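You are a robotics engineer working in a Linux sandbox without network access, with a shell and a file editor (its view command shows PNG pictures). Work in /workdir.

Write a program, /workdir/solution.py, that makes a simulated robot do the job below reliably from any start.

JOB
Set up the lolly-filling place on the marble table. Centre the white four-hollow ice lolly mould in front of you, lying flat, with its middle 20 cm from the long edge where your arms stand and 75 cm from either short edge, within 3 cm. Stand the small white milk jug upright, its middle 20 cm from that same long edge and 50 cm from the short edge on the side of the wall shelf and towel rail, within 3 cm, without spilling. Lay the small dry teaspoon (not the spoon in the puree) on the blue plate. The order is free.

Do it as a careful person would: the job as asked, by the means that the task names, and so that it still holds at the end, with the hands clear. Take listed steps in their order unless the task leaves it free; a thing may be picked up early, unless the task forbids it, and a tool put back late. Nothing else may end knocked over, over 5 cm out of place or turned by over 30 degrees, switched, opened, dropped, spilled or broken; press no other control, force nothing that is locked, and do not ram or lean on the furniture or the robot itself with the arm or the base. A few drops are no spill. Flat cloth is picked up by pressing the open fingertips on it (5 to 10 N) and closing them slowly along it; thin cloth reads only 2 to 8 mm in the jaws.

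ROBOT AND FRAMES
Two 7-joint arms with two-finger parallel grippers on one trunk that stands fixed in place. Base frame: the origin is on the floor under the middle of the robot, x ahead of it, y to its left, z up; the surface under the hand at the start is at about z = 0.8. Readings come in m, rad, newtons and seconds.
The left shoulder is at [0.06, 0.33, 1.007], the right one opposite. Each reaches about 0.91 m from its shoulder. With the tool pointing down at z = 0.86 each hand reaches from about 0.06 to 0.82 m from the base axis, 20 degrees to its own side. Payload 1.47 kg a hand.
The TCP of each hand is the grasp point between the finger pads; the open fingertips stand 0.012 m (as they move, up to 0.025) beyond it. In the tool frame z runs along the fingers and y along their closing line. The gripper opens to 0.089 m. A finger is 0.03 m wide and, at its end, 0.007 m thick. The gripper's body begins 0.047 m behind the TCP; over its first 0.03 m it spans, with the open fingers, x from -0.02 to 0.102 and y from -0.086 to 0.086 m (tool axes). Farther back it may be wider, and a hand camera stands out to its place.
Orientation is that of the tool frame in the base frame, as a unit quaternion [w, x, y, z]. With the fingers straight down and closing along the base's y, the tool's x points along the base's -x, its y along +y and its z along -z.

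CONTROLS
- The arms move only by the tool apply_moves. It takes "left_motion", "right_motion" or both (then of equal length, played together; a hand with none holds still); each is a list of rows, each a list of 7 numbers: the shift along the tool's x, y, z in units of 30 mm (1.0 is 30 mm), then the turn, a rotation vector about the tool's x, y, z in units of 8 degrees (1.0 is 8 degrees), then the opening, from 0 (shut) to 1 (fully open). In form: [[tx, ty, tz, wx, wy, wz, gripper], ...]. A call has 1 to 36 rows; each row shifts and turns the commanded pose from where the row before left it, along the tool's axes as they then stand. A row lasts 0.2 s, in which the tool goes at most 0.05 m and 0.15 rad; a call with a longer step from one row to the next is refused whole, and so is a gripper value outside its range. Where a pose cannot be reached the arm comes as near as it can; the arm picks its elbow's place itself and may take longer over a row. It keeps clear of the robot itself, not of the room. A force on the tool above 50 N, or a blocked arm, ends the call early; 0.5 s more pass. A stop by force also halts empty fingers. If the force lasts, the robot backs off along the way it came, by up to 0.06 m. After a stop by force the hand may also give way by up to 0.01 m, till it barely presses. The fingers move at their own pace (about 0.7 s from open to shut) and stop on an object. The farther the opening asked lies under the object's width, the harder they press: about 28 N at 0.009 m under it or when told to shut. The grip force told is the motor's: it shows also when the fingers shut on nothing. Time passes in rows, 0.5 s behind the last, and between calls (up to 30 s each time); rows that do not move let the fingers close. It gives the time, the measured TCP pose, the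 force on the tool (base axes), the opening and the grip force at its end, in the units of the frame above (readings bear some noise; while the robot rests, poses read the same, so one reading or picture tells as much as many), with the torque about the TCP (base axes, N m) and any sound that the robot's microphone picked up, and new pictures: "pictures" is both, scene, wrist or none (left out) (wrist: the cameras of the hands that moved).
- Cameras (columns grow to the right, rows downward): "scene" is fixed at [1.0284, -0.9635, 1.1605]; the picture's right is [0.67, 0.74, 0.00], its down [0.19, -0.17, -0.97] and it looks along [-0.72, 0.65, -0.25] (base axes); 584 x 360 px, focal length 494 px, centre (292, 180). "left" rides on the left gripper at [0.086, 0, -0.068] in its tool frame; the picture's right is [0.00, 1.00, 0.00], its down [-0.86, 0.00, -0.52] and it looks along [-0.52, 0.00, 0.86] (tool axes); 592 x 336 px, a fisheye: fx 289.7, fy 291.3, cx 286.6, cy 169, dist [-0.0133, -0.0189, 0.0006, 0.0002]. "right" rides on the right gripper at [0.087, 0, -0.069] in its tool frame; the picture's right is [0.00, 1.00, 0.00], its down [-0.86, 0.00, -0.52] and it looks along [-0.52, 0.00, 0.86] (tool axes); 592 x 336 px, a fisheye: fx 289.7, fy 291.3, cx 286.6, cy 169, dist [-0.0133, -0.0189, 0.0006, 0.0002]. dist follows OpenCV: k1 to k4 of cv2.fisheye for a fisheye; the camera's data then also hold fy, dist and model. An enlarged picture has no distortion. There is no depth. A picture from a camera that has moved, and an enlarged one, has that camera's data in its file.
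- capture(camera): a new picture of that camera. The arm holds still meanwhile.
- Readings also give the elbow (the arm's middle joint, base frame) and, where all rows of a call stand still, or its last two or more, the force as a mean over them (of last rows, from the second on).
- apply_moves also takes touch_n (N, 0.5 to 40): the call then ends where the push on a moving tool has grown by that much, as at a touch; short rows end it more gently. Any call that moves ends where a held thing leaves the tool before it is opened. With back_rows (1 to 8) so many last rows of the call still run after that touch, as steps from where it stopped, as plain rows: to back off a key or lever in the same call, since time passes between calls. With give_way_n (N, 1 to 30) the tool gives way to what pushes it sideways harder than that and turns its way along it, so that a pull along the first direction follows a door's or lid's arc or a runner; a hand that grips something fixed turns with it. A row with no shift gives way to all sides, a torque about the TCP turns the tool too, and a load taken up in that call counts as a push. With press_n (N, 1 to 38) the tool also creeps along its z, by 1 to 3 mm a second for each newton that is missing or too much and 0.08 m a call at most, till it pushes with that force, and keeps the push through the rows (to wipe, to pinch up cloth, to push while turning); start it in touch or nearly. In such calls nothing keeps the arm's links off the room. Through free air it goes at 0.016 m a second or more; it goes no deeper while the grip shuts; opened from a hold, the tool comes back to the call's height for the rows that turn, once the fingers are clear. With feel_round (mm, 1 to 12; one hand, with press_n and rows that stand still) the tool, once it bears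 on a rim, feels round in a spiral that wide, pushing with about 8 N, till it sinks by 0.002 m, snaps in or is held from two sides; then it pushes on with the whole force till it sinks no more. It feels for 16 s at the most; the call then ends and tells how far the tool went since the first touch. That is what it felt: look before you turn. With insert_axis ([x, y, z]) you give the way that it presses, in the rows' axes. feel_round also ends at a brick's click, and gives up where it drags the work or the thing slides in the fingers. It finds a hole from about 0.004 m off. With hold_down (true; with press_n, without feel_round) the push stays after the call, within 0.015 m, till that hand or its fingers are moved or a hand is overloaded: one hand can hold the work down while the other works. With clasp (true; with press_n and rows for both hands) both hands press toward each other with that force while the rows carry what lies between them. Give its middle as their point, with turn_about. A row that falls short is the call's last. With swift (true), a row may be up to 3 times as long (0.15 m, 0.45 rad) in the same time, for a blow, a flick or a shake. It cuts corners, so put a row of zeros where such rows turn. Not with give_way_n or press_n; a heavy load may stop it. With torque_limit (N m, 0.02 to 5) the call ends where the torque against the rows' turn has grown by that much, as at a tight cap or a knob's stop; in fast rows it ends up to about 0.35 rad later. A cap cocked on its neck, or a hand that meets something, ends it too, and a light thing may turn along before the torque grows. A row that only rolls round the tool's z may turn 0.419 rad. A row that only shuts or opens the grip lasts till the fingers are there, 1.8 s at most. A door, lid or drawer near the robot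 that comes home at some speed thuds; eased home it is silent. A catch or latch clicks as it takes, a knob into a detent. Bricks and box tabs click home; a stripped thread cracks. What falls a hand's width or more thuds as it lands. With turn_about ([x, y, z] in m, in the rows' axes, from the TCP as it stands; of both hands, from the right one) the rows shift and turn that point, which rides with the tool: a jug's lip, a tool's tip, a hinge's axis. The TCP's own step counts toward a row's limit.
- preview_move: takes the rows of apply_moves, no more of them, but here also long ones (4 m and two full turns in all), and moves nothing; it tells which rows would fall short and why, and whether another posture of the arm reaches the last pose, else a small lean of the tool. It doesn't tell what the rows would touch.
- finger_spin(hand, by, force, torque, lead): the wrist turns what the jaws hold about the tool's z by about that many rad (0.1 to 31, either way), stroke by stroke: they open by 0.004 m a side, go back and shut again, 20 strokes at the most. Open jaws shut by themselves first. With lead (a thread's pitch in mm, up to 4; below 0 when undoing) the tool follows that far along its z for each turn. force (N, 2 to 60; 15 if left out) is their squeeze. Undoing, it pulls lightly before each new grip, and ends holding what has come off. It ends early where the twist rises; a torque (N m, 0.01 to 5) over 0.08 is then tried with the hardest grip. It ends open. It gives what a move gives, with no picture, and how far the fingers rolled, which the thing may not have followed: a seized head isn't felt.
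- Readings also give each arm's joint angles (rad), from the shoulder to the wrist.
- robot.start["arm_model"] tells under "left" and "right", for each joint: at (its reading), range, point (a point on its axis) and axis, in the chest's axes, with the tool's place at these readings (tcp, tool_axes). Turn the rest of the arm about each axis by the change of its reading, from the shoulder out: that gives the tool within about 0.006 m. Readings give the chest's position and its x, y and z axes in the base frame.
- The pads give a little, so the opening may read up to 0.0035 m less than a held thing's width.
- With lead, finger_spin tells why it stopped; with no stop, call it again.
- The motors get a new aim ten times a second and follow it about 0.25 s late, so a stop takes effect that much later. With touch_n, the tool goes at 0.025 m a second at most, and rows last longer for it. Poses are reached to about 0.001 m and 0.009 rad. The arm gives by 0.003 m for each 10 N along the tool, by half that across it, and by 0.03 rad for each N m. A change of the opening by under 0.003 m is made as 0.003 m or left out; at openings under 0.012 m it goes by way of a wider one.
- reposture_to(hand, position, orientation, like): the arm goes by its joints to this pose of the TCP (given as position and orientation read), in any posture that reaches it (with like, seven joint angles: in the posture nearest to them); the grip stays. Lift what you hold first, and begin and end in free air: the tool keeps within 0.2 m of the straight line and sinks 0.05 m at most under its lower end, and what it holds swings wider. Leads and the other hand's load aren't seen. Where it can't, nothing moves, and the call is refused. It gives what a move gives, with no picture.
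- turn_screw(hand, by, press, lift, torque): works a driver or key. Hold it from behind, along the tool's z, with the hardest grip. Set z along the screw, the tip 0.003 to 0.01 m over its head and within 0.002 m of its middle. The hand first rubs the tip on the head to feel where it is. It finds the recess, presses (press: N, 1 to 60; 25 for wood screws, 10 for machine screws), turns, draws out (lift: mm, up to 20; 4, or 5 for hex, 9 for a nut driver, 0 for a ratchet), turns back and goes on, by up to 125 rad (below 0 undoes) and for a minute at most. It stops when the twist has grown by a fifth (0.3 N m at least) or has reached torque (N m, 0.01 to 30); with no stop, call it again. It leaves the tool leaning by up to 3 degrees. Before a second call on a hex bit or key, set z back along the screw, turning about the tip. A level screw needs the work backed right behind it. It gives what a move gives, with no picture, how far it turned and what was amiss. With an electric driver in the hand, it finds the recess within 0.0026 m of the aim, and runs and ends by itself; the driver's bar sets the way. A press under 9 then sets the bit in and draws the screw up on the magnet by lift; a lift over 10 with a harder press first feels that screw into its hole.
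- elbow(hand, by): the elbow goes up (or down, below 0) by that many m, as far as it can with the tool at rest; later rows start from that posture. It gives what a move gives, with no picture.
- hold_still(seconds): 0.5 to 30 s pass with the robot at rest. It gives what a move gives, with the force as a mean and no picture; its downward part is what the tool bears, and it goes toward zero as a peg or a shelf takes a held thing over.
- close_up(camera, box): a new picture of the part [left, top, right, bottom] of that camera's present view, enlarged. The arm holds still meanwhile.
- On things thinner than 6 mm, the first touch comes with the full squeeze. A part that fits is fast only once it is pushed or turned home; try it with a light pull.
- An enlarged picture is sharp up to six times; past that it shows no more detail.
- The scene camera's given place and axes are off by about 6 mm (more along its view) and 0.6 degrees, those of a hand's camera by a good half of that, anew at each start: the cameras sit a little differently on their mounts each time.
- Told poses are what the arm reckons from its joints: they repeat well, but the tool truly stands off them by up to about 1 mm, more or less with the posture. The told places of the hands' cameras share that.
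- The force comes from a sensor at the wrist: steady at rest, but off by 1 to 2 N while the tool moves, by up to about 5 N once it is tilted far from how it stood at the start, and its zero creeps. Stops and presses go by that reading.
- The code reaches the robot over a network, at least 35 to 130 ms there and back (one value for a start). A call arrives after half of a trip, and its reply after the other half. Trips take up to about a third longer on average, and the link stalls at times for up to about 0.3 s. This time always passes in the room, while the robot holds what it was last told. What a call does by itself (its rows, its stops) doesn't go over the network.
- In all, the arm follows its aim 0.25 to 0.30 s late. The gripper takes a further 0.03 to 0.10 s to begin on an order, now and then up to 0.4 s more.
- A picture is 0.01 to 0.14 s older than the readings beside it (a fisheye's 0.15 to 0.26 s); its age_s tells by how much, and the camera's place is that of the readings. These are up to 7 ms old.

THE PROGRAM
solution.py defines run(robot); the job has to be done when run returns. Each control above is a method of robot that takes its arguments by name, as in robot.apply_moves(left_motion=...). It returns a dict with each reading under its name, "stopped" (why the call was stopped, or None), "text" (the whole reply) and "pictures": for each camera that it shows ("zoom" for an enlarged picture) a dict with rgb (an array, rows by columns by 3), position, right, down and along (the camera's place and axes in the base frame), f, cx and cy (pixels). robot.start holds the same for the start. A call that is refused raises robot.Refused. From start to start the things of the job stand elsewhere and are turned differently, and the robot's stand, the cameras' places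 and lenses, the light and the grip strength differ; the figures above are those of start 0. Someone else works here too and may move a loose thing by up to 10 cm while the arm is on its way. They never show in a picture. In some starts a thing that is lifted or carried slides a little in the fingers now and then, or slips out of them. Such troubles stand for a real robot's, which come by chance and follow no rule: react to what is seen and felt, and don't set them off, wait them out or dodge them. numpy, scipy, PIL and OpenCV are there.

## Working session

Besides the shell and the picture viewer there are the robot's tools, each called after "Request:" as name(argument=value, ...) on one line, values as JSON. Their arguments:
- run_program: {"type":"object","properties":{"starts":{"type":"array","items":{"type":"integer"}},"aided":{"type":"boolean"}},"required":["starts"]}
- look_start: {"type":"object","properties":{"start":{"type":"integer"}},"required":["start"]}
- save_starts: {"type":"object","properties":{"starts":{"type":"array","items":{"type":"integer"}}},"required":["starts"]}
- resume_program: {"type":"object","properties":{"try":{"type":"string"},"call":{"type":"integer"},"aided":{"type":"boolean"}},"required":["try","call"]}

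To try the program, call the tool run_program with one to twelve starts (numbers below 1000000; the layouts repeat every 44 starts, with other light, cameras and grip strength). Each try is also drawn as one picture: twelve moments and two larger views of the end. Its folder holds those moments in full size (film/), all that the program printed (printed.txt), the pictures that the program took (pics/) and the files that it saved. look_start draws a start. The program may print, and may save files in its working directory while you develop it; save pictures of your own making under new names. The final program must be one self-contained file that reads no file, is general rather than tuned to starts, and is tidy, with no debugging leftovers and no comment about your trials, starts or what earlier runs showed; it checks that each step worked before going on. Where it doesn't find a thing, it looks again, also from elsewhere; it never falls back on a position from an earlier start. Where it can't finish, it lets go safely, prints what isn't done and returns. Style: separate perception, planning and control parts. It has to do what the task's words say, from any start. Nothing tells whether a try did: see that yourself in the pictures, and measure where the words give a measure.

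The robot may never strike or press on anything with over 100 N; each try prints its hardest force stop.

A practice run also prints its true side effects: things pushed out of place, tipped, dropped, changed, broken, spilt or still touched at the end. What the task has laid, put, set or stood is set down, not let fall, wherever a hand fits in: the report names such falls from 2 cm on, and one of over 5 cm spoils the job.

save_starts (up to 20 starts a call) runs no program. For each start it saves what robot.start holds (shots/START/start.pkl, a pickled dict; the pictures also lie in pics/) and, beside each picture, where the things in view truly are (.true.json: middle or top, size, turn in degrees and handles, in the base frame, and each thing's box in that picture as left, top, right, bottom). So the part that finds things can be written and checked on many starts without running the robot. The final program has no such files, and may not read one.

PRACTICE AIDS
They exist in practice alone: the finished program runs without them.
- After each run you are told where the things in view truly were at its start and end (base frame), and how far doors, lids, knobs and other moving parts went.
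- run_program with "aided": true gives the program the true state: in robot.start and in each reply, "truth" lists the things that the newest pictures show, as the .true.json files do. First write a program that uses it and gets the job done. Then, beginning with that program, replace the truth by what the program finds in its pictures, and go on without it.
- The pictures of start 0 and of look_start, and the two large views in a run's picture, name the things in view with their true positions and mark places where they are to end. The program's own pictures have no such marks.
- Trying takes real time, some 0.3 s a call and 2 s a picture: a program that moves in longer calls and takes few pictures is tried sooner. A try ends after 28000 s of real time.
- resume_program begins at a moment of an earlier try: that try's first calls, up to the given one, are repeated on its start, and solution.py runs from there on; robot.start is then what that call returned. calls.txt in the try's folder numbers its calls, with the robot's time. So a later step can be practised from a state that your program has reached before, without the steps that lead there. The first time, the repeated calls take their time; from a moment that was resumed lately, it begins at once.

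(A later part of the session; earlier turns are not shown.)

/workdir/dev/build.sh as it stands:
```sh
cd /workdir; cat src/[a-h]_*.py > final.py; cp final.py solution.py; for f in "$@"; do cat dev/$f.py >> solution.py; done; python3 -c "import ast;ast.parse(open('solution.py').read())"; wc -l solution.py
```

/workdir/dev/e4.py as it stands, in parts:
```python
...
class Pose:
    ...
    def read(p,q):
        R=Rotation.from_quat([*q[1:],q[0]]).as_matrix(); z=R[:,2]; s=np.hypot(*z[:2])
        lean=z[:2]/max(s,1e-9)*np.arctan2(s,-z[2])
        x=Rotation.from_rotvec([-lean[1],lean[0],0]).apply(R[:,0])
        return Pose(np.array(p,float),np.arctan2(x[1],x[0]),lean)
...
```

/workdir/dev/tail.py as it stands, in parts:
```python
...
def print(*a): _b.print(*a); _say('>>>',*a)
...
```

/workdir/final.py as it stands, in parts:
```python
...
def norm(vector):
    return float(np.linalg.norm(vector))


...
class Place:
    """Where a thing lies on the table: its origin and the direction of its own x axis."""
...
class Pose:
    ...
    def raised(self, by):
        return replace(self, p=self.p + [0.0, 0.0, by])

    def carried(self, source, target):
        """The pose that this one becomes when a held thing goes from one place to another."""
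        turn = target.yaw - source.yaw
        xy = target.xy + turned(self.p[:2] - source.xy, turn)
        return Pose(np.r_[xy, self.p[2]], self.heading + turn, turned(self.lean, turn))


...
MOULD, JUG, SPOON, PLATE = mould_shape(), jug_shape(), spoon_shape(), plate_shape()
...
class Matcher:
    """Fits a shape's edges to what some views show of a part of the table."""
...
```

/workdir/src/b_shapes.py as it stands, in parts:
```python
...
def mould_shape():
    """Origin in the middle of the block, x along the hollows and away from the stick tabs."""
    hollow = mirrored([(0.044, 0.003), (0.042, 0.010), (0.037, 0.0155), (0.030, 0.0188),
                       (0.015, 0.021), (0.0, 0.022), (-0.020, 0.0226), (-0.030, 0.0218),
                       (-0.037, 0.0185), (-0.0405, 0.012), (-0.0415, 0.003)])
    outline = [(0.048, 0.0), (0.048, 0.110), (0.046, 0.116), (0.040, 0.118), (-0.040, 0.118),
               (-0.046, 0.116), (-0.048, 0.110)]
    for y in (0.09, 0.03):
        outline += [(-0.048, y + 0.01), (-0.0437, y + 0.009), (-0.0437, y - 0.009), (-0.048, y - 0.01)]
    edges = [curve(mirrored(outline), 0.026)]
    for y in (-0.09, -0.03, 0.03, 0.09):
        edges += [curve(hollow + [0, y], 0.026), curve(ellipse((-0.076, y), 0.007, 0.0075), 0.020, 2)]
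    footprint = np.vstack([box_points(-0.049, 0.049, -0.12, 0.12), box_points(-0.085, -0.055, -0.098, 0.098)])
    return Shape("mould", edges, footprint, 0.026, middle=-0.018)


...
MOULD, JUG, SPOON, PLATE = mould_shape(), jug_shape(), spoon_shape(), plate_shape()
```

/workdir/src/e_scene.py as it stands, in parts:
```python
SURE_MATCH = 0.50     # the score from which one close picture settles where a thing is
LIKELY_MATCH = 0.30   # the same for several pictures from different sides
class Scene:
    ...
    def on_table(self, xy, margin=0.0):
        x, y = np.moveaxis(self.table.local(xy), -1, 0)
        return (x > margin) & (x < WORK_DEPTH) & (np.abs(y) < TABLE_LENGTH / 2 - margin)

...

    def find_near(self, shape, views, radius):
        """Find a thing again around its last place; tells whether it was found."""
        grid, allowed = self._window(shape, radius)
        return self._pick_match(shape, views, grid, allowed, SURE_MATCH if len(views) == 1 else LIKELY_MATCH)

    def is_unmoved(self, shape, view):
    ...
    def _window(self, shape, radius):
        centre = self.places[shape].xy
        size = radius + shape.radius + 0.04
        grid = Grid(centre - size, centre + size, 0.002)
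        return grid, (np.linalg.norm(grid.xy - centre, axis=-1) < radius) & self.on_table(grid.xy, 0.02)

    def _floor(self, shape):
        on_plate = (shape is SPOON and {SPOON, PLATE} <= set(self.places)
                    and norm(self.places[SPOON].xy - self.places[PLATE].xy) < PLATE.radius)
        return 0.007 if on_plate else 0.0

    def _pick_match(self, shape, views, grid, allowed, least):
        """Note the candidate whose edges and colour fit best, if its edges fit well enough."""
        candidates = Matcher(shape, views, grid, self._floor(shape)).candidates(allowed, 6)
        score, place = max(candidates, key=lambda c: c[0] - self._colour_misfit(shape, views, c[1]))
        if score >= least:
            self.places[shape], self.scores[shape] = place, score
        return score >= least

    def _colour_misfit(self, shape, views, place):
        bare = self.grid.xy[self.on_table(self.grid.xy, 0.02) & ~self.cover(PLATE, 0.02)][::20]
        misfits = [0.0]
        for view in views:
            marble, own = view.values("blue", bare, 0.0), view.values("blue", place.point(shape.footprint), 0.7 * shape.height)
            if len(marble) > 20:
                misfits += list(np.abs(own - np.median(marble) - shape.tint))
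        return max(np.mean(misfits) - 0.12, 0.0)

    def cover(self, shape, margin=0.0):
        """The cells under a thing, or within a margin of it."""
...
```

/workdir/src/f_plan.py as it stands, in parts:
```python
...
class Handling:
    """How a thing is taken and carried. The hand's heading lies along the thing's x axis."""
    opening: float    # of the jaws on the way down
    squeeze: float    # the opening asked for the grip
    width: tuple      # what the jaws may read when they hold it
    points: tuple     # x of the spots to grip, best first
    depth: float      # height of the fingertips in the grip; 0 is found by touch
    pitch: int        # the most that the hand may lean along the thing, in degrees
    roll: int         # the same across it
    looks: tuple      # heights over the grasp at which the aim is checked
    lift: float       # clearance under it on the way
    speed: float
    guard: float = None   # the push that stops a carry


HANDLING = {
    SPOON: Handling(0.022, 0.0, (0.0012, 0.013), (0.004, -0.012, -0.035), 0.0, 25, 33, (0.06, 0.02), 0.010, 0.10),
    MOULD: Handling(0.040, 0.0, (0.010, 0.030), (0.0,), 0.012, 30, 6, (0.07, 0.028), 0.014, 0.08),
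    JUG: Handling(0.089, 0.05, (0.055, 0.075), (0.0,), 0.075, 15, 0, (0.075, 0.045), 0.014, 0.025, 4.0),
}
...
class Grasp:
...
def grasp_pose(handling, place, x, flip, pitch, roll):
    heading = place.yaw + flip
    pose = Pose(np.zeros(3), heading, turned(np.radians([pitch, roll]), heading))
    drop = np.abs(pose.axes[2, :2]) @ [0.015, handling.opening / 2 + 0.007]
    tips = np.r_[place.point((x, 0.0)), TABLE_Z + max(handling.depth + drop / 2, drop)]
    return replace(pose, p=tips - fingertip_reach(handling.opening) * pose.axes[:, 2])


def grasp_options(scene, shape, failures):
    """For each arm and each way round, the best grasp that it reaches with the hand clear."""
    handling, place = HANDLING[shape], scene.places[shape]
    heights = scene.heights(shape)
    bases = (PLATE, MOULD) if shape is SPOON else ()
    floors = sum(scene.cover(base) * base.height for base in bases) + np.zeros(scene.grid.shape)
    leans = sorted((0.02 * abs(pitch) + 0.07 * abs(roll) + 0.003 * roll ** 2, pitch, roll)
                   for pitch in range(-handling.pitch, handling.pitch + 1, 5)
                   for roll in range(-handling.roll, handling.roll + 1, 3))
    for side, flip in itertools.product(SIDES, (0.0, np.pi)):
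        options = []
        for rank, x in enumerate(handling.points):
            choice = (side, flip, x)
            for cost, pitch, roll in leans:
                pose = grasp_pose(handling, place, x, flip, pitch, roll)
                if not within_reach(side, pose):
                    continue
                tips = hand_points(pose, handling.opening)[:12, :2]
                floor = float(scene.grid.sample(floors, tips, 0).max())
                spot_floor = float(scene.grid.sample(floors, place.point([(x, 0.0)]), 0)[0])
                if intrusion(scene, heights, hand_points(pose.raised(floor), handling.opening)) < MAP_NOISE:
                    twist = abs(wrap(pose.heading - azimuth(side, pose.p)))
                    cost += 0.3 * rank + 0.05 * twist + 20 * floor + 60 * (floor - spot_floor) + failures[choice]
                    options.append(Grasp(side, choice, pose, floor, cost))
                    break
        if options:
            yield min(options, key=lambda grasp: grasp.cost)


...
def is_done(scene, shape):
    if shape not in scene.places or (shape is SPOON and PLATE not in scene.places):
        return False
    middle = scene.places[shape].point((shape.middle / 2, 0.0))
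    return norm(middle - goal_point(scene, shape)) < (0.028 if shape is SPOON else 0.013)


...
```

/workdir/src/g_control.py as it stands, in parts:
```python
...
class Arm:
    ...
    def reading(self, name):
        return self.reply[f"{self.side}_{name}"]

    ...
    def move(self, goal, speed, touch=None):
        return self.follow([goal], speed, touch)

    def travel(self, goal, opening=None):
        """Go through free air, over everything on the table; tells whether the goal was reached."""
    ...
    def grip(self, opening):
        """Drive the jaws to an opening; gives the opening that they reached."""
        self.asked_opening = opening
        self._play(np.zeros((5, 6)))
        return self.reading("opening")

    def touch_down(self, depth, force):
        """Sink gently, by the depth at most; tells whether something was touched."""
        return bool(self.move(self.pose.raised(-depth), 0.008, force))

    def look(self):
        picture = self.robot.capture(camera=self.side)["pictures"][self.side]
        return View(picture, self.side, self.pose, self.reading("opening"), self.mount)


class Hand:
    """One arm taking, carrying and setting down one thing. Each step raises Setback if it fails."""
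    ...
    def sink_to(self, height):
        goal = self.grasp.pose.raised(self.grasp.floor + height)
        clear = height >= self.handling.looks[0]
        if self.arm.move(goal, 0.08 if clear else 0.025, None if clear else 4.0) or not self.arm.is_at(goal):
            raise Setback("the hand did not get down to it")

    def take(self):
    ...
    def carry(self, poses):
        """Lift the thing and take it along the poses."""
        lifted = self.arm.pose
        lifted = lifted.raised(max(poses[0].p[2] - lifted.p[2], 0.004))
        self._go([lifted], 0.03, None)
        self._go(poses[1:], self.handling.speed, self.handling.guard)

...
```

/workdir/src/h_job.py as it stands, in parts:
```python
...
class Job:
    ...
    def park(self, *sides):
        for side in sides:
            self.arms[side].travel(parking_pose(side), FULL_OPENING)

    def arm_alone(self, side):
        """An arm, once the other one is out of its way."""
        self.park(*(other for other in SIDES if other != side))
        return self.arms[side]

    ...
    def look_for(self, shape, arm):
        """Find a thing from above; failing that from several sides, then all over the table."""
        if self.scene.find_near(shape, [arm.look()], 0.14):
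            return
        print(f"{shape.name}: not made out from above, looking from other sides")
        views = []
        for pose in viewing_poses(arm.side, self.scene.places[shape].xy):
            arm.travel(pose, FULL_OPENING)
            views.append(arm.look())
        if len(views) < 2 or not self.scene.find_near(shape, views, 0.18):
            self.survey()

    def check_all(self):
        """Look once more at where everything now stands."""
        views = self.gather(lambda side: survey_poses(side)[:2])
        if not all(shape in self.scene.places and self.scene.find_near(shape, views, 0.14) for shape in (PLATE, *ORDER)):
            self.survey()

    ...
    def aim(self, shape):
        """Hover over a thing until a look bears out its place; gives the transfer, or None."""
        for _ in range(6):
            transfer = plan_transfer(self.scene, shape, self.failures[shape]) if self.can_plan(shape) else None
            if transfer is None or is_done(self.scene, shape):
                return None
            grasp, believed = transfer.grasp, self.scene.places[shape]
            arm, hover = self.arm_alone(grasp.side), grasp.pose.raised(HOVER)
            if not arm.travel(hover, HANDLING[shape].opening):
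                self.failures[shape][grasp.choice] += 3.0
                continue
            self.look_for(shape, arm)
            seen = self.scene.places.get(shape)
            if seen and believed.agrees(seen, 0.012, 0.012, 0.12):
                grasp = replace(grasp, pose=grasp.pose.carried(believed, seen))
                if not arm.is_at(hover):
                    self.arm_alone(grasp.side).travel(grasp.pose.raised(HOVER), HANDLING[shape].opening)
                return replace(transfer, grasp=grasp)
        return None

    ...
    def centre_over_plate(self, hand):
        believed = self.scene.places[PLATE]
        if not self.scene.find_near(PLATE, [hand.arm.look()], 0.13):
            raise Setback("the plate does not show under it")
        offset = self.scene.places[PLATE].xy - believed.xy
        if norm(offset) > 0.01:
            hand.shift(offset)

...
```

View /workdir/runs/007_start3/film.png

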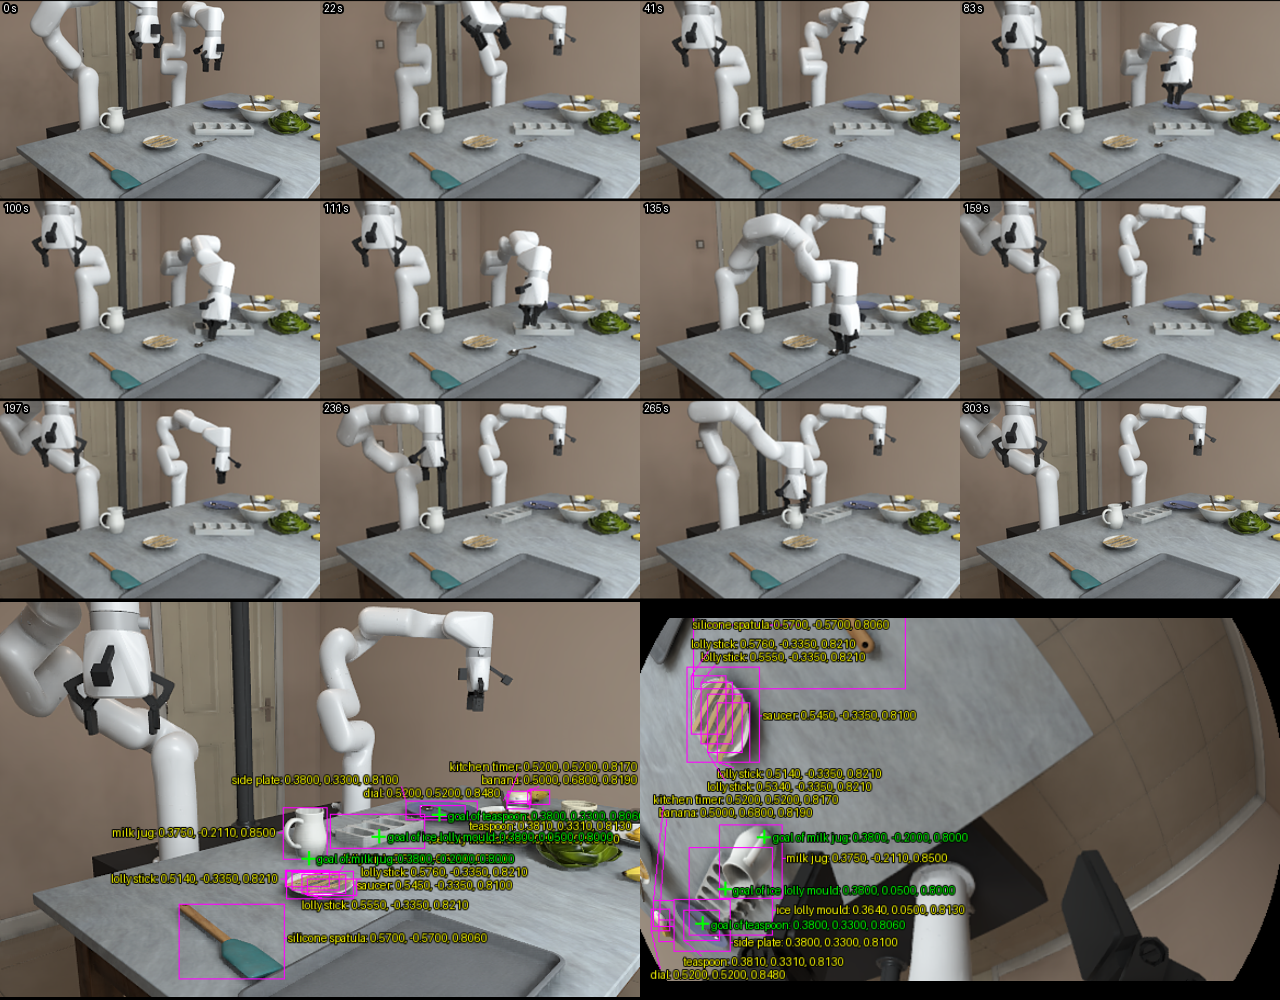

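```bash
cd /workdir; cat > dev/x_lean.py <<'E'

def run(robot):
    job=Job(robot); job.park('left','right'); arm=job.arms['right']
    def truth():
        r=robot.capture(camera='scene')
        t=[t for t in r['truth'] if t['name']=='teaspoon'][0]
        return Place(np.array(t['centre'][:2]),np.radians(t['yaw'])),t
    H=HANDLING[SPOON]; place,t=truth(); home=Place(place.xy+[-0.0,0.02],place.yaw)
    for pitch,roll,x in ((0,0,0.01),(15,0,0.004),(-15,0,0.004),(25,0,0.004),(-25,0,0.004),(0,9,0.01),(0,15,0.01),(0,21,0.01),(0,27,0.01),(0,33,0.01),(0,21,0.004),(0,0,-0.03),(0,0,-0.015),(0,15,0.004),(0,27,0.014),(0,21,0.01),(15,15,0.01)):
        place,t=truth()
        pose=grasp_pose(H,place,x,0.0,pitch,roll); g=Grasp('right',(),pose,0.0,0.0); hand=Hand(arm,SPOON,g)
        arm.travel(pose.raised(0.03 if arm.pose.p[2]<0.9 else 0.14),H.opening)
        try:
            hand.sink_to(0.015); p2,_=truth()
            if norm(p2.xy-place.xy)>0.003: print('moved'); arm.move(arm.pose.raised(0.04),0.1); continue
            hand.take(); w=arm.reading('opening')
            hand.carry([pose.raised(0.015),pose.carried(place,home).raised(0.015)])
            _,t2=truth(); print(pitch,roll,x,'OK',w,arm.reading('opening'),'tilt before',t['tilt'],'held',t2['tilt'],t2['foot_top_z'])
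        except Setback as e: print(pitch,roll,x,'FAIL',e,'tilt before',t['tilt'])
        if hand.holds: arm.touch_down(0.022,3.5)
        arm.grip(H.opening); arm.move(arm.pose.raised(0.03),0.08)
E
bash dev/build.sh tail x_lean
```

```text
1254 solution.py
```

Request:
run_program(starts=[5], aided=true)

```text
start 5: the program ran to its end; ended at 386 s after 250 calls; force stops 0; side effects: none; picture: runs/008_start5/film.png
truly, at the start (base frame, m): milk jug middle [0.3, -0.268, 0.85], turned -90.0 degrees; marble table top [0.6, 0.15, 0.8], turned -90.0 degrees; teaspoon middle [0.65, -0.1, 0.807], turned -90.0 degrees; dessert plate top [0.38, 0.43, 0.806], turned -90.0 degrees; ice lolly mould middle [0.604, 0.078, 0.813], turned -137.0 degrees; lolly stick middle [0.514, -0.235, 0.821], turned -87.0 degrees; lolly stick middle [0.534, -0.235, 0.821], turned -92.0 degrees; lolly stick middle [0.555, -0.235, 0.821], turned -88.0 degrees; saucer middle [0.545, -0.235, 0.81], turned -90.0 degrees; lolly stick middle [0.576, -0.235, 0.821], turned -94.0 degrees; spoon middle [0.619, 0.346, 0.857], turned -50.0 degrees; bowl middle [0.652, 0.307, 0.837], turned -90.0 degrees; side plate middle [0.38, 0.43, 0.81], turned -90.0 degrees; lettuce middle [0.808, 0.269, 0.844], turned -90.0 degrees; silicone spatula middle [0.57, -0.47, 0.806], turned -8.0 degrees
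truly, at the end (base frame, m): milk jug middle [0.3, -0.268, 0.85], turned -90.0 degrees; marble table top [0.6, 0.15, 0.8], turned -90.0 degrees; teaspoon middle [0.649, -0.081, 0.807], turned -92.0 degrees; dessert plate top [0.38, 0.43, 0.806], turned -90.0 degrees; ice lolly mould middle [0.604, 0.078, 0.813], turned -137.0 degrees; lolly stick middle [0.576, -0.235, 0.821], turned -94.0 degrees; lolly stick middle [0.555, -0.235, 0.821], turned -88.0 degrees; saucer middle [0.545, -0.235, 0.81], turned -90.0 degrees; lolly stick middle [0.534, -0.235, 0.821], turned -92.0 degrees; lolly stick middle [0.514, -0.235, 0.821], turned -87.0 degrees; dial middle [0.52, 0.62, 0.848], turned to 0.0 degrees (shut 0.0, open 355.0); side plate middle [0.38, 0.43, 0.81], turned -90.0 degrees; kitchen timer middle [0.52, 0.62, 0.817], turned -102.0 degrees; baking tray middle [0.845, -0.38, 0.809], turned -88.0 degrees; banana middle [0.5, 0.78, 0.819], turned -78.0 degrees; bowl middle [0.652, 0.307, 0.837], turned -90.0 degrees
truly, parts that move: dial turns from 0 (shut) to 355 (open) degrees: 0 at the start, 0 to 0 on the way, 0 at the end
0 0 0.01 OK 0.0064 0.0064 tilt before 0 held 3 [0.812, 0.829]
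15 0 0.004 OK 0.0064 0.0064 tilt before 3 held 6 [0.812, 0.83]
-15 0 0.004 OK 0.006 0.006 tilt before 5 held 7 [0.812, 0.83]
25 0 0.004 OK 0.0064 0.0064 tilt before 5 held 2 [0.813, 0.829]
-25 0 0.004 OK 0.0064 0.0064 tilt before 0 held 2 [0.813, 0.828]
0 9 0.01 OK 0.0068 0.0068 tilt before 0 held 5 [0.813, 0.831]
0 15 0.01 OK 0.0068 0.0068 tilt before 5 held 12 [0.812, 0.832]
0 21 0.01 OK 0.0068 0.0068 tilt before 18 held 20 [0.812, 0.835]
0 27 0.01 OK 0.0068 0.0068 tilt before 18 held 19 [0.812, 0.836]
0 33 0.01 FAIL the jaws closed to 0 mm, which is not its width tilt before 18
0 21 0.004 OK 0.006 0.006 tilt before 13 held 7 [0.814, 0.832]
0 0 -0.03 OK 0.0085 0.0085 tilt before 13 held 12 [0.811, 0.831]
0 0 -0.015 OK 0.0075 0.0075 tilt before 13 held 12 [0.81, 0.831]
0 15 0.004 OK 0.0064 0.0064 tilt before 13 held 2 [0.814, 0.831]
0 27 0.014 OK 0.0081 0.0081 tilt before 0 held 41 [0.806, 0.836]
0 21 0.01 OK 0.006 0.006 tilt before 13 held 32 [0.808, 0.836]
15 15 0.01 OK 0.006 0.006 tilt before 13 held 13 [0.81, 0.833]
```

```bash
cd /workdir; python3 - <<'E'
p='src/f_plan.py'; s=open(p).read()
s=s.replace("(0.004, -0.012, -0.035), 0.0, 25, 33,","(0.008, -0.012, -0.03), 0.0, 25, 30,")
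s=s.replace("    points: tuple     # x of the spots to grip, best first","    points: tuple     # x of the spots to grip, best first; only the first suits a leaning hand")
s=s.replace("            for cost, pitch, roll in leans:\n","            for cost, pitch, roll in leans[:1] if rank else leans:\n")
open(p,'w').write(s)
p='src/b_shapes.py'; s=open(p).read()
s=s.replace("middle=-0.018","middle=-0.020")
open(p,'w').write(s)
p='src/e_scene.py'; s=open(p).read()
s=s.replace('''    def find_near(self, shape, views, radius):
        """Find a thing again around its last place; tells whether it was found."""
        grid, allowed = self._window(shape, radius)
        return self._pick_match(shape, views, grid, allowed, SURE_MATCH if len(views) == 1 else LIKELY_MATCH)
''','''    def find_near(self, shape, views, least, radius=0.14):
        """Find a thing again around its last place; tells whether it was found."""
        return self._pick_match(shape, views, *self._window(shape, radius), least)
''')
s=s.replace('''        """Note the candidate whose edges and colour fit best, if its edges fit well enough."""
        candidates = Matcher(shape, views, grid, self._floor(shape)).candidates(allowed, 6)
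        score, place = max(candidates, key=lambda c: c[0] - self._colour_misfit(shape, views, c[1]))
''','''        """Note the candidate whose edges and colour fit best, if they fit well enough."""
        candidates = Matcher(shape, views, grid, self._floor(shape)).candidates(allowed, 6)
        score, place = max(((score - self._colour_misfit(shape, views, place), place) for score, place in candidates),
                           key=lambda candidate: candidate[0])
''')
s=s.replace('''        bare = self.grid.xy[self.on_table(self.grid.xy, 0.02) & ~self.cover(PLATE, 0.02)][::20]
''','''        bare = self.on_table(self.grid.xy, 0.02) & ~self.cover(PLATE, 0.02) & (self.clutter == 0)
        bare = self.grid.xy[bare][::20]
''')
s=s.replace("return max(np.mean(misfits) - 0.12, 0.0)","return max(np.mean(misfits) - 0.2, 0.0) * 2")
open(p,'w').write(s)
p='src/h_job.py'; s=open(p).read()
s=s.replace("find_near(shape, [arm.look()], 0.14)","find_near(shape, [arm.look()], SURE_MATCH)").replace("find_near(shape, views, 0.18)","find_near(shape, views, LIKELY_MATCH, 0.18)").replace("find_near(shape, views, 0.14)","find_near(shape, views, LIKELY_MATCH)").replace("find_near(PLATE, [hand.arm.look()], 0.13)","find_near(PLATE, [hand.arm.look()], LIKELY_MATCH)")
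s=s.replace('''        self.look_for(shape, arm)

    def centre''','''        self.look_for(shape, arm)
        if shape is SPOON and is_done(self.scene, shape):
            self.look_for(PLATE, self.arm_alone(arm.side))

    def centre''')
open(p,'w').write(s)
E
cat > dev/score.py <<'E'
import sys,re,numpy as np
# usage: paste run text on stdin
E
bash dev/build.sh tail; ls runs/007_start3; cat runs/007_start3/printed.txt
```

```text
1236 solution.py
calls.txt
film
film.png
pics
printed.txt
solution.py
trace.txt
teaspoon: the jaws closed to 0 mm, which is not its width
teaspoon: it does not show where it was
The mould, the jug and the teaspoon are in place.
```

Request:
run_program(starts=[0,2,10,12,21,23])

```text
start 0: the program ran to its end; ended at 255 s after 101 calls; force stops 0; side effects: none; picture: runs/009_start0/film.png
truly, at the start (base frame, m): milk jug middle [0.3, -0.468, 0.85], turned -90.0 degrees; marble table top [0.6, -0.05, 0.8], turned -90.0 degrees; teaspoon middle [0.65, -0.3, 0.807], turned -90.0 degrees; dessert plate top [0.38, 0.23, 0.806], turned -90.0 degrees; ice lolly mould middle [0.604, -0.122, 0.813], turned -137.0 degrees; spoon middle [0.619, 0.146, 0.857], turned -50.0 degrees; bowl middle [0.652, 0.107, 0.837], turned -90.0 degrees; side plate middle [0.38, 0.23, 0.81], turned -90.0 degrees; lettuce middle [0.808, 0.07, 0.844], turned -90.0 degrees; dial middle [0.52, 0.42, 0.848], turned to 0.0 degrees (shut 0.0, open 355.0); kitchen timer middle [0.52, 0.42, 0.817], turned -102.0 degrees
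truly, at the end (base frame, m): milk jug middle [0.378, -0.307, 0.85], turned -93.0 degrees; marble table top [0.6, -0.05, 0.8], turned -90.0 degrees; teaspoon middle [0.379, 0.23, 0.813], turned 166.0 degrees; dessert plate top [0.38, 0.23, 0.806], turned -90.0 degrees; ice lolly mould middle [0.368, -0.05, 0.813], turned -91.0 degrees; banana middle [0.5, 0.58, 0.819], turned -78.0 degrees; dial middle [0.52, 0.42, 0.848], turned to 0.0 degrees (shut 0.0, open 355.0); lolly stick middle [0.514, -0.435, 0.821], turned -87.0 degrees; lolly stick middle [0.534, -0.435, 0.821], turned -92.0 degrees; kitchen timer middle [0.52, 0.42, 0.817], turned -102.0 degrees; lolly stick middle [0.555, -0.435, 0.821], turned -88.0 degrees; saucer middle [0.545, -0.435, 0.81], turned -90.0 degrees; lolly stick middle [0.576, -0.435, 0.821], turned -94.0 degrees; silicone spatula middle [0.57, -0.67, 0.806], turned -8.0 degrees
truly, parts that move: dial turns from 0 (shut) to 355 (open) degrees: 0 at the start, 0 to 0 on the way, 0 at the end; kitchen scale tare button slides from 0 (shut) to 2 (open) mm: -0 at the start, -0 to -0 on the way, -0 at the end
jug: the carry was stopped short
The mould, the jug and the teaspoon are in place.

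start 2: the program ran to its end; ended at 287 s after 119 calls; force stops 0; side effects: none; picture: runs/009_start2/film.png
truly, at the start (base frame, m): milk jug middle [0.4, -0.318, 0.85], turned -90.0 degrees; marble table top [0.7, 0.1, 0.8], turned -90.0 degrees; teaspoon middle [0.75, -0.15, 0.807], turned -90.0 degrees; dessert plate top [0.48, 0.38, 0.806], turned -90.0 degrees; ice lolly mould middle [0.704, 0.028, 0.813], turned -137.0 degrees; lolly stick middle [0.614, -0.285, 0.821], turned -87.0 degrees; lolly stick middle [0.634, -0.285, 0.821], turned -92.0 degrees; lolly stick middle [0.655, -0.285, 0.821], turned -88.0 degrees; saucer middle [0.645, -0.285, 0.81], turned -90.0 degrees; lolly stick middle [0.676, -0.285, 0.821], turned -94.0 degrees; side plate middle [0.48, 0.38, 0.81], turned -90.0 degrees
truly, at the end (base frame, m): milk jug middle [0.471, -0.157, 0.85], turned -91.0 degrees; marble table top [0.7, 0.1, 0.8], turned -90.0 degrees; teaspoon middle [0.48, 0.379, 0.813], turned 169.0 degrees; dessert plate top [0.48, 0.38, 0.806], turned -90.0 degrees; ice lolly mould middle [0.469, 0.102, 0.813], turned -90.0 degrees; dial middle [0.62, 0.57, 0.848], turned to 0.0 degrees (shut 0.0, open 355.0); side plate middle [0.48, 0.38, 0.81], turned -90.0 degrees; kitchen timer middle [0.62, 0.57, 0.817], turned -102.0 degrees; banana middle [0.6, 0.73, 0.819], turned -78.0 degrees
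truly, parts that move: dial turns from 0 (shut) to 355 (open) degrees: 0 at the start, 0 to 0 on the way, 0 at the end
mould: it slipped out of the fingers
jug: the carry was stopped short
The mould, the jug and the teaspoon are in place.

start 10: the program ran to its end; ended at 119 s after 53 calls; force stops 0; side effects: none; picture: runs/009_start10/film.png
truly, at the start (base frame, m): milk jug middle [0.4, -0.468, 0.85], turned -90.0 degrees; marble table top [0.7, -0.05, 0.8], turned -90.0 degrees; teaspoon middle [0.75, -0.3, 0.807], turned -90.0 degrees; dessert plate top [0.48, 0.23, 0.806], turned -90.0 degrees; ice lolly mould middle [0.704, -0.122, 0.813], turned -137.0 degrees; side plate middle [0.48, 0.23, 0.81], turned -90.0 degrees; spoon middle [0.719, 0.146, 0.857], turned -50.0 degrees; bowl middle [0.752, 0.107, 0.837], turned -90.0 degrees; lolly stick middle [0.614, -0.435, 0.821], turned -87.0 degrees; lolly stick middle [0.634, -0.435, 0.821], turned -92.0 degrees; lolly stick middle [0.655, -0.435, 0.821], turned -88.0 degrees; saucer middle [0.645, -0.435, 0.81], turned -90.0 degrees; dial middle [0.62, 0.42, 0.848], turned to 0.0 degrees (shut 0.0, open 355.0); kitchen timer middle [0.62, 0.42, 0.817], turned -102.0 degrees; lolly stick middle [0.676, -0.435, 0.821], turned -94.0 degrees
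truly, at the end (base frame, m): milk jug middle [0.4, -0.468, 0.85], turned -90.0 degrees; marble table top [0.7, -0.05, 0.8], turned -90.0 degrees; teaspoon middle [0.75, -0.3, 0.807], turned -90.0 degrees; dessert plate top [0.48, 0.23, 0.806], turned -90.0 degrees; ice lolly mould middle [0.704, -0.122, 0.813], turned -137.0 degrees; banana middle [0.6, 0.58, 0.819], turned -78.0 degrees; dial middle [0.62, 0.42, 0.848], turned to 0.0 degrees (shut 0.0, open 355.0); lolly stick middle [0.614, -0.435, 0.821], turned -87.0 degrees; kitchen timer middle [0.62, 0.42, 0.817], turned -102.0 degrees; lolly stick middle [0.634, -0.435, 0.821], turned -92.0 degrees
truly, parts that move: dial turns from 0 (shut) to 355 (open) degrees: 0 at the start, 0 to 0 on the way, 0 at the end; kitchen scale tare button slides from 0 (shut) to 2 (open) mm: -0 at the start, -0 to -0 on the way, -0 at the end
Not done: the teaspoon is not on the blue plate; the mould is not at its place; the jug is not at its place.

start 12: the program ran to its end; ended at 270 s after 111 calls; force stops 0; side effects: none; picture: runs/009_start12/film.png
truly, at the start (base frame, m): milk jug middle [0.3, -0.418, 0.85], turned -90.0 degrees; marble table top [0.6, 0.0, 0.8], turned -90.0 degrees; teaspoon middle [0.65, -0.25, 0.807], turned -90.0 degrees; dessert plate top [0.38, 0.28, 0.806], turned -90.0 degrees; ice lolly mould middle [0.604, -0.072, 0.813], turned -137.0 degrees; lolly stick middle [0.514, -0.385, 0.821], turned -87.0 degrees; lolly stick middle [0.534, -0.385, 0.821], turned -92.0 degrees; lolly stick middle [0.555, -0.385, 0.821], turned -88.0 degrees; saucer middle [0.545, -0.385, 0.81], turned -90.0 degrees; lolly stick middle [0.576, -0.385, 0.821], turned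 -94.0 degrees; spoon middle [0.619, 0.196, 0.857], turned -50.0 degrees; bowl middle [0.652, 0.157, 0.837], turned -90.0 degrees; side plate middle [0.38, 0.28, 0.81], turned -90.0 degrees; silicone spatula middle [0.57, -0.62, 0.806], turned -8.0 degrees
truly, at the end (base frame, m): milk jug middle [0.376, -0.26, 0.85], turned -94.0 degrees; marble table top [0.6, 0.0, 0.8], turned -90.0 degrees; teaspoon middle [0.382, 0.28, 0.813], turned -158.0 degrees; dessert plate top [0.38, 0.28, 0.806], turned -90.0 degrees; ice lolly mould middle [0.369, -0.001, 0.813], turned -90.0 degrees; banana middle [0.5, 0.63, 0.819], turned -78.0 degrees; dial middle [0.52, 0.47, 0.848], turned to 0.0 degrees (shut 0.0, open 355.0); kitchen timer middle [0.52, 0.47, 0.817], turned -102.0 degrees; lolly stick middle [0.514, -0.385, 0.821], turned -87.0 degrees; lolly stick middle [0.534, -0.385, 0.821], turned -92.0 degrees; silicone spatula middle [0.57, -0.62, 0.806], turned -8.0 degrees; lolly stick middle [0.555, -0.385, 0.821], turned -88.0 degrees; saucer middle [0.545, -0.385, 0.81], turned -90.0 degrees; lolly stick middle [0.576, -0.385, 0.821], turned -94.0 degrees; side plate middle [0.38, 0.28, 0.81], turned -90.0 degrees
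truly, parts that move: dial turns from 0 (shut) to 355 (open) degrees: 0 at the start, 0 to 0 on the way, 0 at the end; kitchen scale tare button slides from 0 (shut) to 2 (open) mm: -0 at the start, -0 to -0 on the way, -0 at the end
teaspoon: it slipped out of the fingers
jug: the carry was stopped short
The mould, the jug and the teaspoon are in place.

start 21: the program ran to its end; ended at 311 s after 132 calls; force stops 0; side effects: none; picture: runs/009_start21/film.png
truly, at the start (base frame, m): milk jug middle [0.4, -0.318, 0.85], turned -90.0 degrees; marble table top [0.7, 0.1, 0.8], turned -90.0 degrees; teaspoon middle [0.75, -0.15, 0.807], turned -90.0 degrees; dessert plate top [0.48, 0.38, 0.806], turned -90.0 degrees; ice lolly mould middle [0.704, 0.028, 0.813], turned -137.0 degrees; lolly stick middle [0.614, -0.285, 0.821], turned -87.0 degrees; side plate middle [0.48, 0.38, 0.81], turned -90.0 degrees; lolly stick middle [0.634, -0.285, 0.821], turned -92.0 degrees; lolly stick middle [0.655, -0.285, 0.821], turned -88.0 degrees; saucer middle [0.645, -0.285, 0.81], turned -90.0 degrees; lolly stick middle [0.676, -0.285, 0.821], turned -94.0 degrees
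truly, at the end (base frame, m): milk jug middle [0.476, -0.16, 0.85], turned -92.0 degrees; marble table top [0.7, 0.1, 0.8], turned -90.0 degrees; teaspoon middle [0.482, 0.379, 0.813], turned 174.0 degrees; dessert plate top [0.48, 0.38, 0.806], turned -90.0 degrees; ice lolly mould middle [0.466, 0.098, 0.813], turned -90.0 degrees; dial middle [0.62, 0.57, 0.848], turned to 0.0 degrees (shut 0.0, open 355.0); side plate middle [0.48, 0.38, 0.81], turned -90.0 degrees; kitchen timer middle [0.62, 0.57, 0.817], turned -102.0 degrees; banana middle [0.6, 0.73, 0.819], turned -78.0 degrees
truly, parts that move: dial turns from 0 (shut) to 355 (open) degrees: 0 at the start, 0 to 0 on the way, 0 at the end
teaspoon: it slipped out of the fingers
teaspoon: it slipped out of the fingers
jug: the carry was stopped short
The mould, the jug and the teaspoon are in place.

start 23: the program ran to its end; ended at 360 s after 150 calls; force stops 0; side effects: none; picture: runs/009_start23/film.png
truly, at the start (base frame, m): milk jug middle [0.35, -0.268, 0.85], turned -90.0 degrees; marble table top [0.65, 0.15, 0.8], turned -90.0 degrees; teaspoon middle [0.7, -0.1, 0.807], turned -90.0 degrees; dessert plate top [0.43, 0.43, 0.806], turned -90.0 degrees; ice lolly mould middle [0.654, 0.078, 0.813], turned -137.0 degrees; lolly stick middle [0.564, -0.235, 0.821], turned -87.0 degrees; lolly stick middle [0.584, -0.235, 0.821], turned -92.0 degrees; lolly stick middle [0.605, -0.235, 0.821], turned -88.0 degrees; saucer middle [0.595, -0.235, 0.81], turned -90.0 degrees; lolly stick middle [0.626, -0.235, 0.821], turned -94.0 degrees; side plate middle [0.43, 0.43, 0.81], turned -90.0 degrees
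truly, at the end (base frame, m): milk jug middle [0.429, -0.108, 0.85], turned -91.0 degrees; marble table top [0.65, 0.15, 0.8], turned -90.0 degrees; teaspoon middle [0.43, 0.431, 0.814], turned 177.0 degrees; dessert plate top [0.43, 0.43, 0.806], turned -90.0 degrees; ice lolly mould middle [0.422, 0.15, 0.813], turned -90.0 degrees; side plate middle [0.43, 0.43, 0.81], turned -90.0 degrees; dial middle [0.57, 0.62, 0.848], turned to 0.0 degrees (shut 0.0, open 355.0); kitchen timer middle [0.57, 0.62, 0.817], turned -102.0 degrees; banana middle [0.55, 0.78, 0.819], turned -78.0 degrees
truly, parts that move: dial turns from 0 (shut) to 355 (open) degrees: 0 at the start, 0 to 0 on the way, 0 at the end
teaspoon: it slipped out of the fingers
teaspoon: not made out from above, looking from other sides
mould: it slipped out of the fingers
mould: it slipped out of the fingers
mould: it slipped out of the fingers
The mould, the jug and the teaspoon are in place.
```

```bash
cd /workdir; cut -c1-200 runs/009_start10/trace.txt | grep -v '  look' | tail -12; ls runs/009_start10/pics | head -60 | tr '\n' ' '; for s in 0 2 12 21 23; do echo "--- $s"; grep -B4 -A3 '>>> \(jug\|mould\)' runs/009_start$s/trace.txt | cut -c1-220; done
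```

```text
right to [ 0.7167 -0.5     1.1155] v 0.2 t None err [0.0001 0.0005 0.0018]  [-0.2, -0.8, 1.0] 0.0888 q7 -0.459 elb 1.274 78.3 
right to [ 0.61   -0.31    1.0356] v 0.2 t None err [ 0.0006  0.0002 -0.0007]  [0.0, -0.2, -0.2] 0.0888 q7 1.681 elb 1.275 83.0 
right to [ 0.3924 -0.63    1.1567] v 0.2 t None err [-0.0015  0.0005 -0.0011]  [-0.3, -0.6, 0.5] 0.0888 q7 -0.476 elb 1.2731 87.4 
right to [ 0.33 -0.58  1.1 ] v 0.2 t None err [-0.0004  0.0006  0.0003]  [-0.2, -0.1, 0.2] 0.0888 q7 0.227 elb 1.2862 90.4 
left to [0.37   0.3292 1.072 ] v 0.2 t None err [-0.0006 -0.0004 -0.0006]  [0.3, -0.1, 1.2] 0.0888 q7 -1.815 elb 1.2838 95.8 
left to [0.3924 0.2    1.1567] v 0.2 t None err [-0.      0.0003  0.    ]  [-0.8, -0.9, -0.3] 0.0888 q7 0.016 elb 1.2441 100.4 
left to [0.6113 0.18   1.1474] v 0.2 t None err [ 0.0002 -0.0009  0.0001]  [-0.1, -2.1, 0.0] 0.0888 q7 0.291 elb 1.3011 102.9 
left to [0.7167 0.5    1.1155] v 0.2 t None err [ 0.0011 -0.0005  0.0014]  [-0.8, -1.8, 0.0] 0.0888 q7 -0.192 elb 1.2681 105.9 
left to [0.61   0.31   1.0356] v 0.2 t None err [ 0.0006  0.001  -0.0023]  [-0.7, -0.2, -0.5] 0.0888 q7 1.838 elb 1.2729 110.5 
left to [0.3924 0.63   1.1567] v 0.2 t None err [-0.0005 -0.0002  0.002 ]  [-0.2, -1.3, -0.1] 0.0888 q7 -0.859 elb 1.3031 115.0 
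left to [0.33 0.58 1.1 ] v 0.2 t None err [-0.0006 -0.0004  0.0006]  [-0.4, 0.0, 0.0] 0.0888 q7 -0.068 elb 1.299 119.2 
>>> Not done: the teaspoon is not on the blue plate; the mould is not at its place; the jug is not at its place.
000_left.json 000_left.png 000_right.json 000_right.png 000_scene.json 000_scene.png 004_right.json 004_right.png 007_right.json 007_right.png 009_right.json 009_right.png 012_right.json 012_right.png 014_right.json 014_right.png 017_right.json 017_right.png 021_left.json 021_left.png 023_left.json 023_left.png 026_left.json 026_left.png 028_left.json 028_left.png 031_left.json 031_left.png 033_left.json 033_left.png 038_right.json 038_right.png 040_right.json 040_right.png 043_right.json 043_right.png 045_right.json 045_right.png 048_right.json 048_right.png 050_right.json 050_right.png 055_left.json 055_left.png 057_left.json 057_left.png 060_left.json 060_left.png 062_left.json 062_left.png 065_left.json 065_left.png 067_left.json 067_left.png --- 0
right to [ 0.3022 -0.4481  0.887 ] v 0.02 t 4.0 err [ 0.0003  0.0005 -0.0005]  [0.0, -0.1, -0.2] 0.0885 q7 1.328 elb 1.2689 177.6 
grip 0.05 0.0627 [-1.3, 0.3, 0.3]
right to [ 0.3022 -0.4475  0.901 ] v 0.03 t None err [ 0.0003 -0.001   0.0004]  [0.5, -0.4, -3.9] 0.0627 q7 1.323 elb 1.2651 181.6 
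right to [ 0.3796 -0.2905  0.901 ] v 0.025 t 4.0 err [-0.0705 -0.151   0.0014] stopped in row 5 (right hand): the force on the tool changed [1.2, 0.1, -1.0] 0.0615 q7 1.332 elb 1.267 183.2 
>>> jug: the carry was stopped short
right to [ 0.3091 -0.4415  0.881 ] v 0.008 t 3.5 err [-0.0004  0.0003  0.0215] stopped in row 2 (right hand): the force on the tool changed [0.4, -0.1, -2.2] 0.0615 q7 1.332 elb 1.2671 184.3 
grip 0.089 0.0888 [0.6, 0.0, 0.0]
right to [ 0.3087 -0.4412  1.027 ] v 0.08 t None err [-0.0005  0.0001  0.0003]  [0.8, -0.2, -0.3] 0.0888 q7 1.326 elb 1.2542 189.0 
--- 2
left to [0.7128 0.0192 0.837 ] v 0.02 t 4.0 err [0.0002 0.0001 0.0003]  [0.3, 0.5, -0.3] 0.04 q7 -0.463 elb 1.1619 172.8 
grip 0.0 0.0192 [0.2, 0.4, 0.2]
left to [0.713  0.0193 0.851 ] v 0.03 t None err [ 0.0009 -0.0001 -0.0004]  [0.5, 0.2, -1.8] 0.0192 q7 -0.461 elb 1.165 176.7 
left to [0.4798 0.102  0.851 ] v 0.08 t None err [ 0.0743 -0.0227  0.0014] stopped in row 21 (left hand): the held thing left the tool; [0.4, 0.1, 0.1] 0.0 q7 -1.445 elb 1.2592 181.3 
>>> mould: it slipped out of the fingers
grip 0.04 0.04 [0.3, 0.3, 0.2]
left to [0.5541 0.0791 0.977 ] v 0.08 t None err [-0.0003 -0.0003 -0.0005]  [0.2, 0.2, -0.5] 0.04 q7 -1.398 elb 1.2799 186.5 
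  look 26 left
--
right to [ 0.4027 -0.3036  0.887 ] v 0.02 t 4.0 err [ 0.      0.0006 -0.0001]  [-0.2, -0.4, 0.5] 0.0888 q7 -1.141 elb 1.2801 238.3 
grip 0.05 0.0627 [-1.7, -0.2, 0.4]
right to [ 0.4023 -0.3029  0.901 ] v 0.03 t None err [ 0.0008  0.0008 -0.0002]  [-0.1, -0.6, -3.2] 0.0627 q7 -1.126 elb 1.2757 242.2 
right to [ 0.4754 -0.1386  0.901 ] v 0.025 t 4.0 err [-0.0041 -0.0041 -0.0003] stopped in row 22 (right hand): the force on the tool change [-0.2, -0.3, -3.5] 0.0616 q7 -1.234 elb 1.2991 252.2 
>>> jug: the carry was stopped short
right to [ 0.4713 -0.1427  0.881 ] v 0.008 t 3.5 err [ 0.0009 -0.0008  0.011 ] stopped in row 8 (right hand): the force on the tool changed [-0.1, -0.2, -2.9] 0.0616 q7 -1.253 elb 1.298 254.3 
grip 0.089 0.0888 [-0.3, -0.4, 0.3]
right to [ 0.4722 -0.1435  1.027 ] v 0.08 t None err [-0.0004  0.001   0.0004]  [-0.4, -0.5, 0.2] 0.0888 q7 -1.122 elb 1.3019 259.4 
--- 12
right to [ 0.2994 -0.3986  0.887 ] v 0.02 t 4.0 err [0.0012 0.0003 0.001 ]  [0.0, -0.1, -0.2] 0.0888 q7 1.864 elb 1.198 194.9 
grip 0.05 0.0624 [-1.1, 0.2, 3.4]
right to [ 0.3005 -0.3984  0.901 ] v 0.03 t None err [-0.0005 -0.0001 -0.0006]  [0.2, -0.1, -4.2] 0.0624 q7 1.855 elb 1.195 198.8 
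right to [ 0.3756 -0.2425  0.901 ] v 0.025 t 4.0 err [-0.0391 -0.0943  0.0019] stopped in row 18 (right hand): the force on the tool change [-0.1, 1.7, 2.8] 0.0616 q7 1.998 elb 1.2349 203.1 
>>> jug: the carry was stopped short
right to [ 0.3365 -0.3368  0.881 ] v 0.008 t 3.5 err [-0.0004  0.      0.0217] stopped in row 2 (right hand): the force on the tool changed [-0.1, -0.2, -2.9] 0.0616 q7 1.997 elb 1.236 204.2 
grip 0.089 0.0888 [0.2, 0.0, -0.7]
right to [ 0.3362 -0.3368  1.027 ] v 0.08 t None err [-0.0001 -0.0004  0.0004]  [0.2, -0.1, -0.1] 0.0888 q7 1.965 elb 1.2301 208.9 
--- 21
right to [ 0.4013 -0.3025  0.887 ] v 0.02 t 4.0 err [-0.0003 -0.0005  0.0006]  [0.3, 0.5, 0.2] 0.0889 q7 -0.85 elb 1.2181 228.4 
grip 0.05 0.0623 [-0.9, 0.8, 0.8]
right to [ 0.4008 -0.3029  0.901 ] v 0.03 t None err [ 0.0003 -0.0008  0.0001]  [0.5, 0.1, -3.6] 0.0623 q7 -0.853 elb 1.215 232.3 
right to [ 0.4754 -0.1425  0.901 ] v 0.025 t 4.0 err [-0.0524 -0.1253 -0.0004] stopped in row 12 (right hand): the force on the tool change [0.4, 0.1, -3.7] 0.0616 q7 -0.85 elb 1.2319 235.3 
>>> jug: the carry was stopped short
right to [ 0.423  -0.2678  0.881 ] v 0.008 t 3.5 err [ 0.0004 -0.0006  0.0112] stopped in row 9 (right hand): the force on the tool changed [0.2, 0.1, -2.6] 0.0616 q7 -0.848 elb 1.234 237.6 
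grip 0.089 0.0889 [0.4, 0.6, -0.1]
right to [ 0.4235 -0.2684  1.027 ] v 0.08 t None err [-0.0002  0.0008 -0.0005]  [0.5, 0.1, -0.1] 0.0889 q7 -0.909 elb 1.2391 242.6 
--- 23
left to [0.6681 0.0633 0.8359] v 0.02 t 4.0 err [ 0.     -0.0002  0.0003]  [0.5, 0.0, 0.0] 0.04 q7 0.026 elb 1.107 178.7 
grip 0.0 0.0208 [0.1, -0.4, 0.0]
left to [0.668  0.063  0.8499] v 0.03 t None err [ 0.0002 -0.0003  0.0002]  [0.2, 0.3, -1.2] 0.0208 q7 0.019 elb 1.112 182.3 
left to [0.438  0.15   0.8499] v 0.08 t None err [ 0.0681 -0.0402  0.    ] stopped in row 20 (left hand): the held thing left the tool; [-0.3, 0.0, 0.4] 0.0 q7 -0.433 elb 1.1689 186.8 
>>> mould: it slipped out of the fingers
grip 0.04 0.04 [-0.6, 0.4, 3.0]
left to [0.5063 0.1094 0.9759] v 0.08 t None err [ 0.0009  0.0002 -0.0015]  [-0.2, -0.1, 0.0] 0.04 q7 -0.52 elb 1.2039 191.6 
  look 29 left
--
right to [0.5388 0.1079 0.8359] v 0.02 t 4.0 err [-0.0005  0.0003 -0.0002]  [-0.3, -0.3, 0.1] 0.0405 q7 -0.428 elb 1.1838 212.2 
grip 0.0 0.02 [-1.0, 0.4, 0.5]
right to [0.5382 0.1084 0.8499] v 0.03 t None err [ 0.0002 -0.0001 -0.0002]  [-0.3, -0.4, -1.2] 0.02 q7 -0.431 elb 1.188 216.1 
right to [0.438  0.15   0.8499] v 0.08 t None err [ 0.021  -0.023   0.0006] stopped in row 12 (right hand): the held thing left the tool [-0.1, -1.1, 1.3] 0.0 q7 -1.299 elb 1.2149 219.0 
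>>> mould: it slipped out of the fingers
grip 0.04 0.04 [0.0, -0.2, 0.2]
right to [0.4589 0.1271 0.9759] v 0.08 t None err [ 0.0005 -0.0004  0.0004]  [-0.8, 0.1, -0.2] 0.04 q7 -1.347 elb 1.2371 223.8 
  look 33 right
--
  unmoved True
right to [0.4808 0.1248 0.8359] v 0.02 t 4.0 err [-0.0002 -0.0005  0.0004]  [-0.5, 0.2, 0.0] 0.04 q7 1.951 elb 1.2109 242.4 
grip 0.0 0.0205 [-0.3, -0.3, -0.2]
right to [0.4806 0.1243 0.8499] v 0.03 t None err [0.0003 0.0008 0.0006] stopped in row 6 (right hand): the held thing left the tool; [-0.5, -0.5, 1.2] 0.0 q7 1.951 elb 1.2149 246.6 
>>> mould: it slipped out of the fingers
grip 0.04 0.04 [-0.5, -0.1, 0.1]
right to [0.4809 0.1251 0.9759] v 0.08 t None err [-0.0002  0.0002 -0.0004]  [-0.2, -0.1, -0.2] 0.04 q7 1.953 elb 1.234 251.4 
  look 37 right
```

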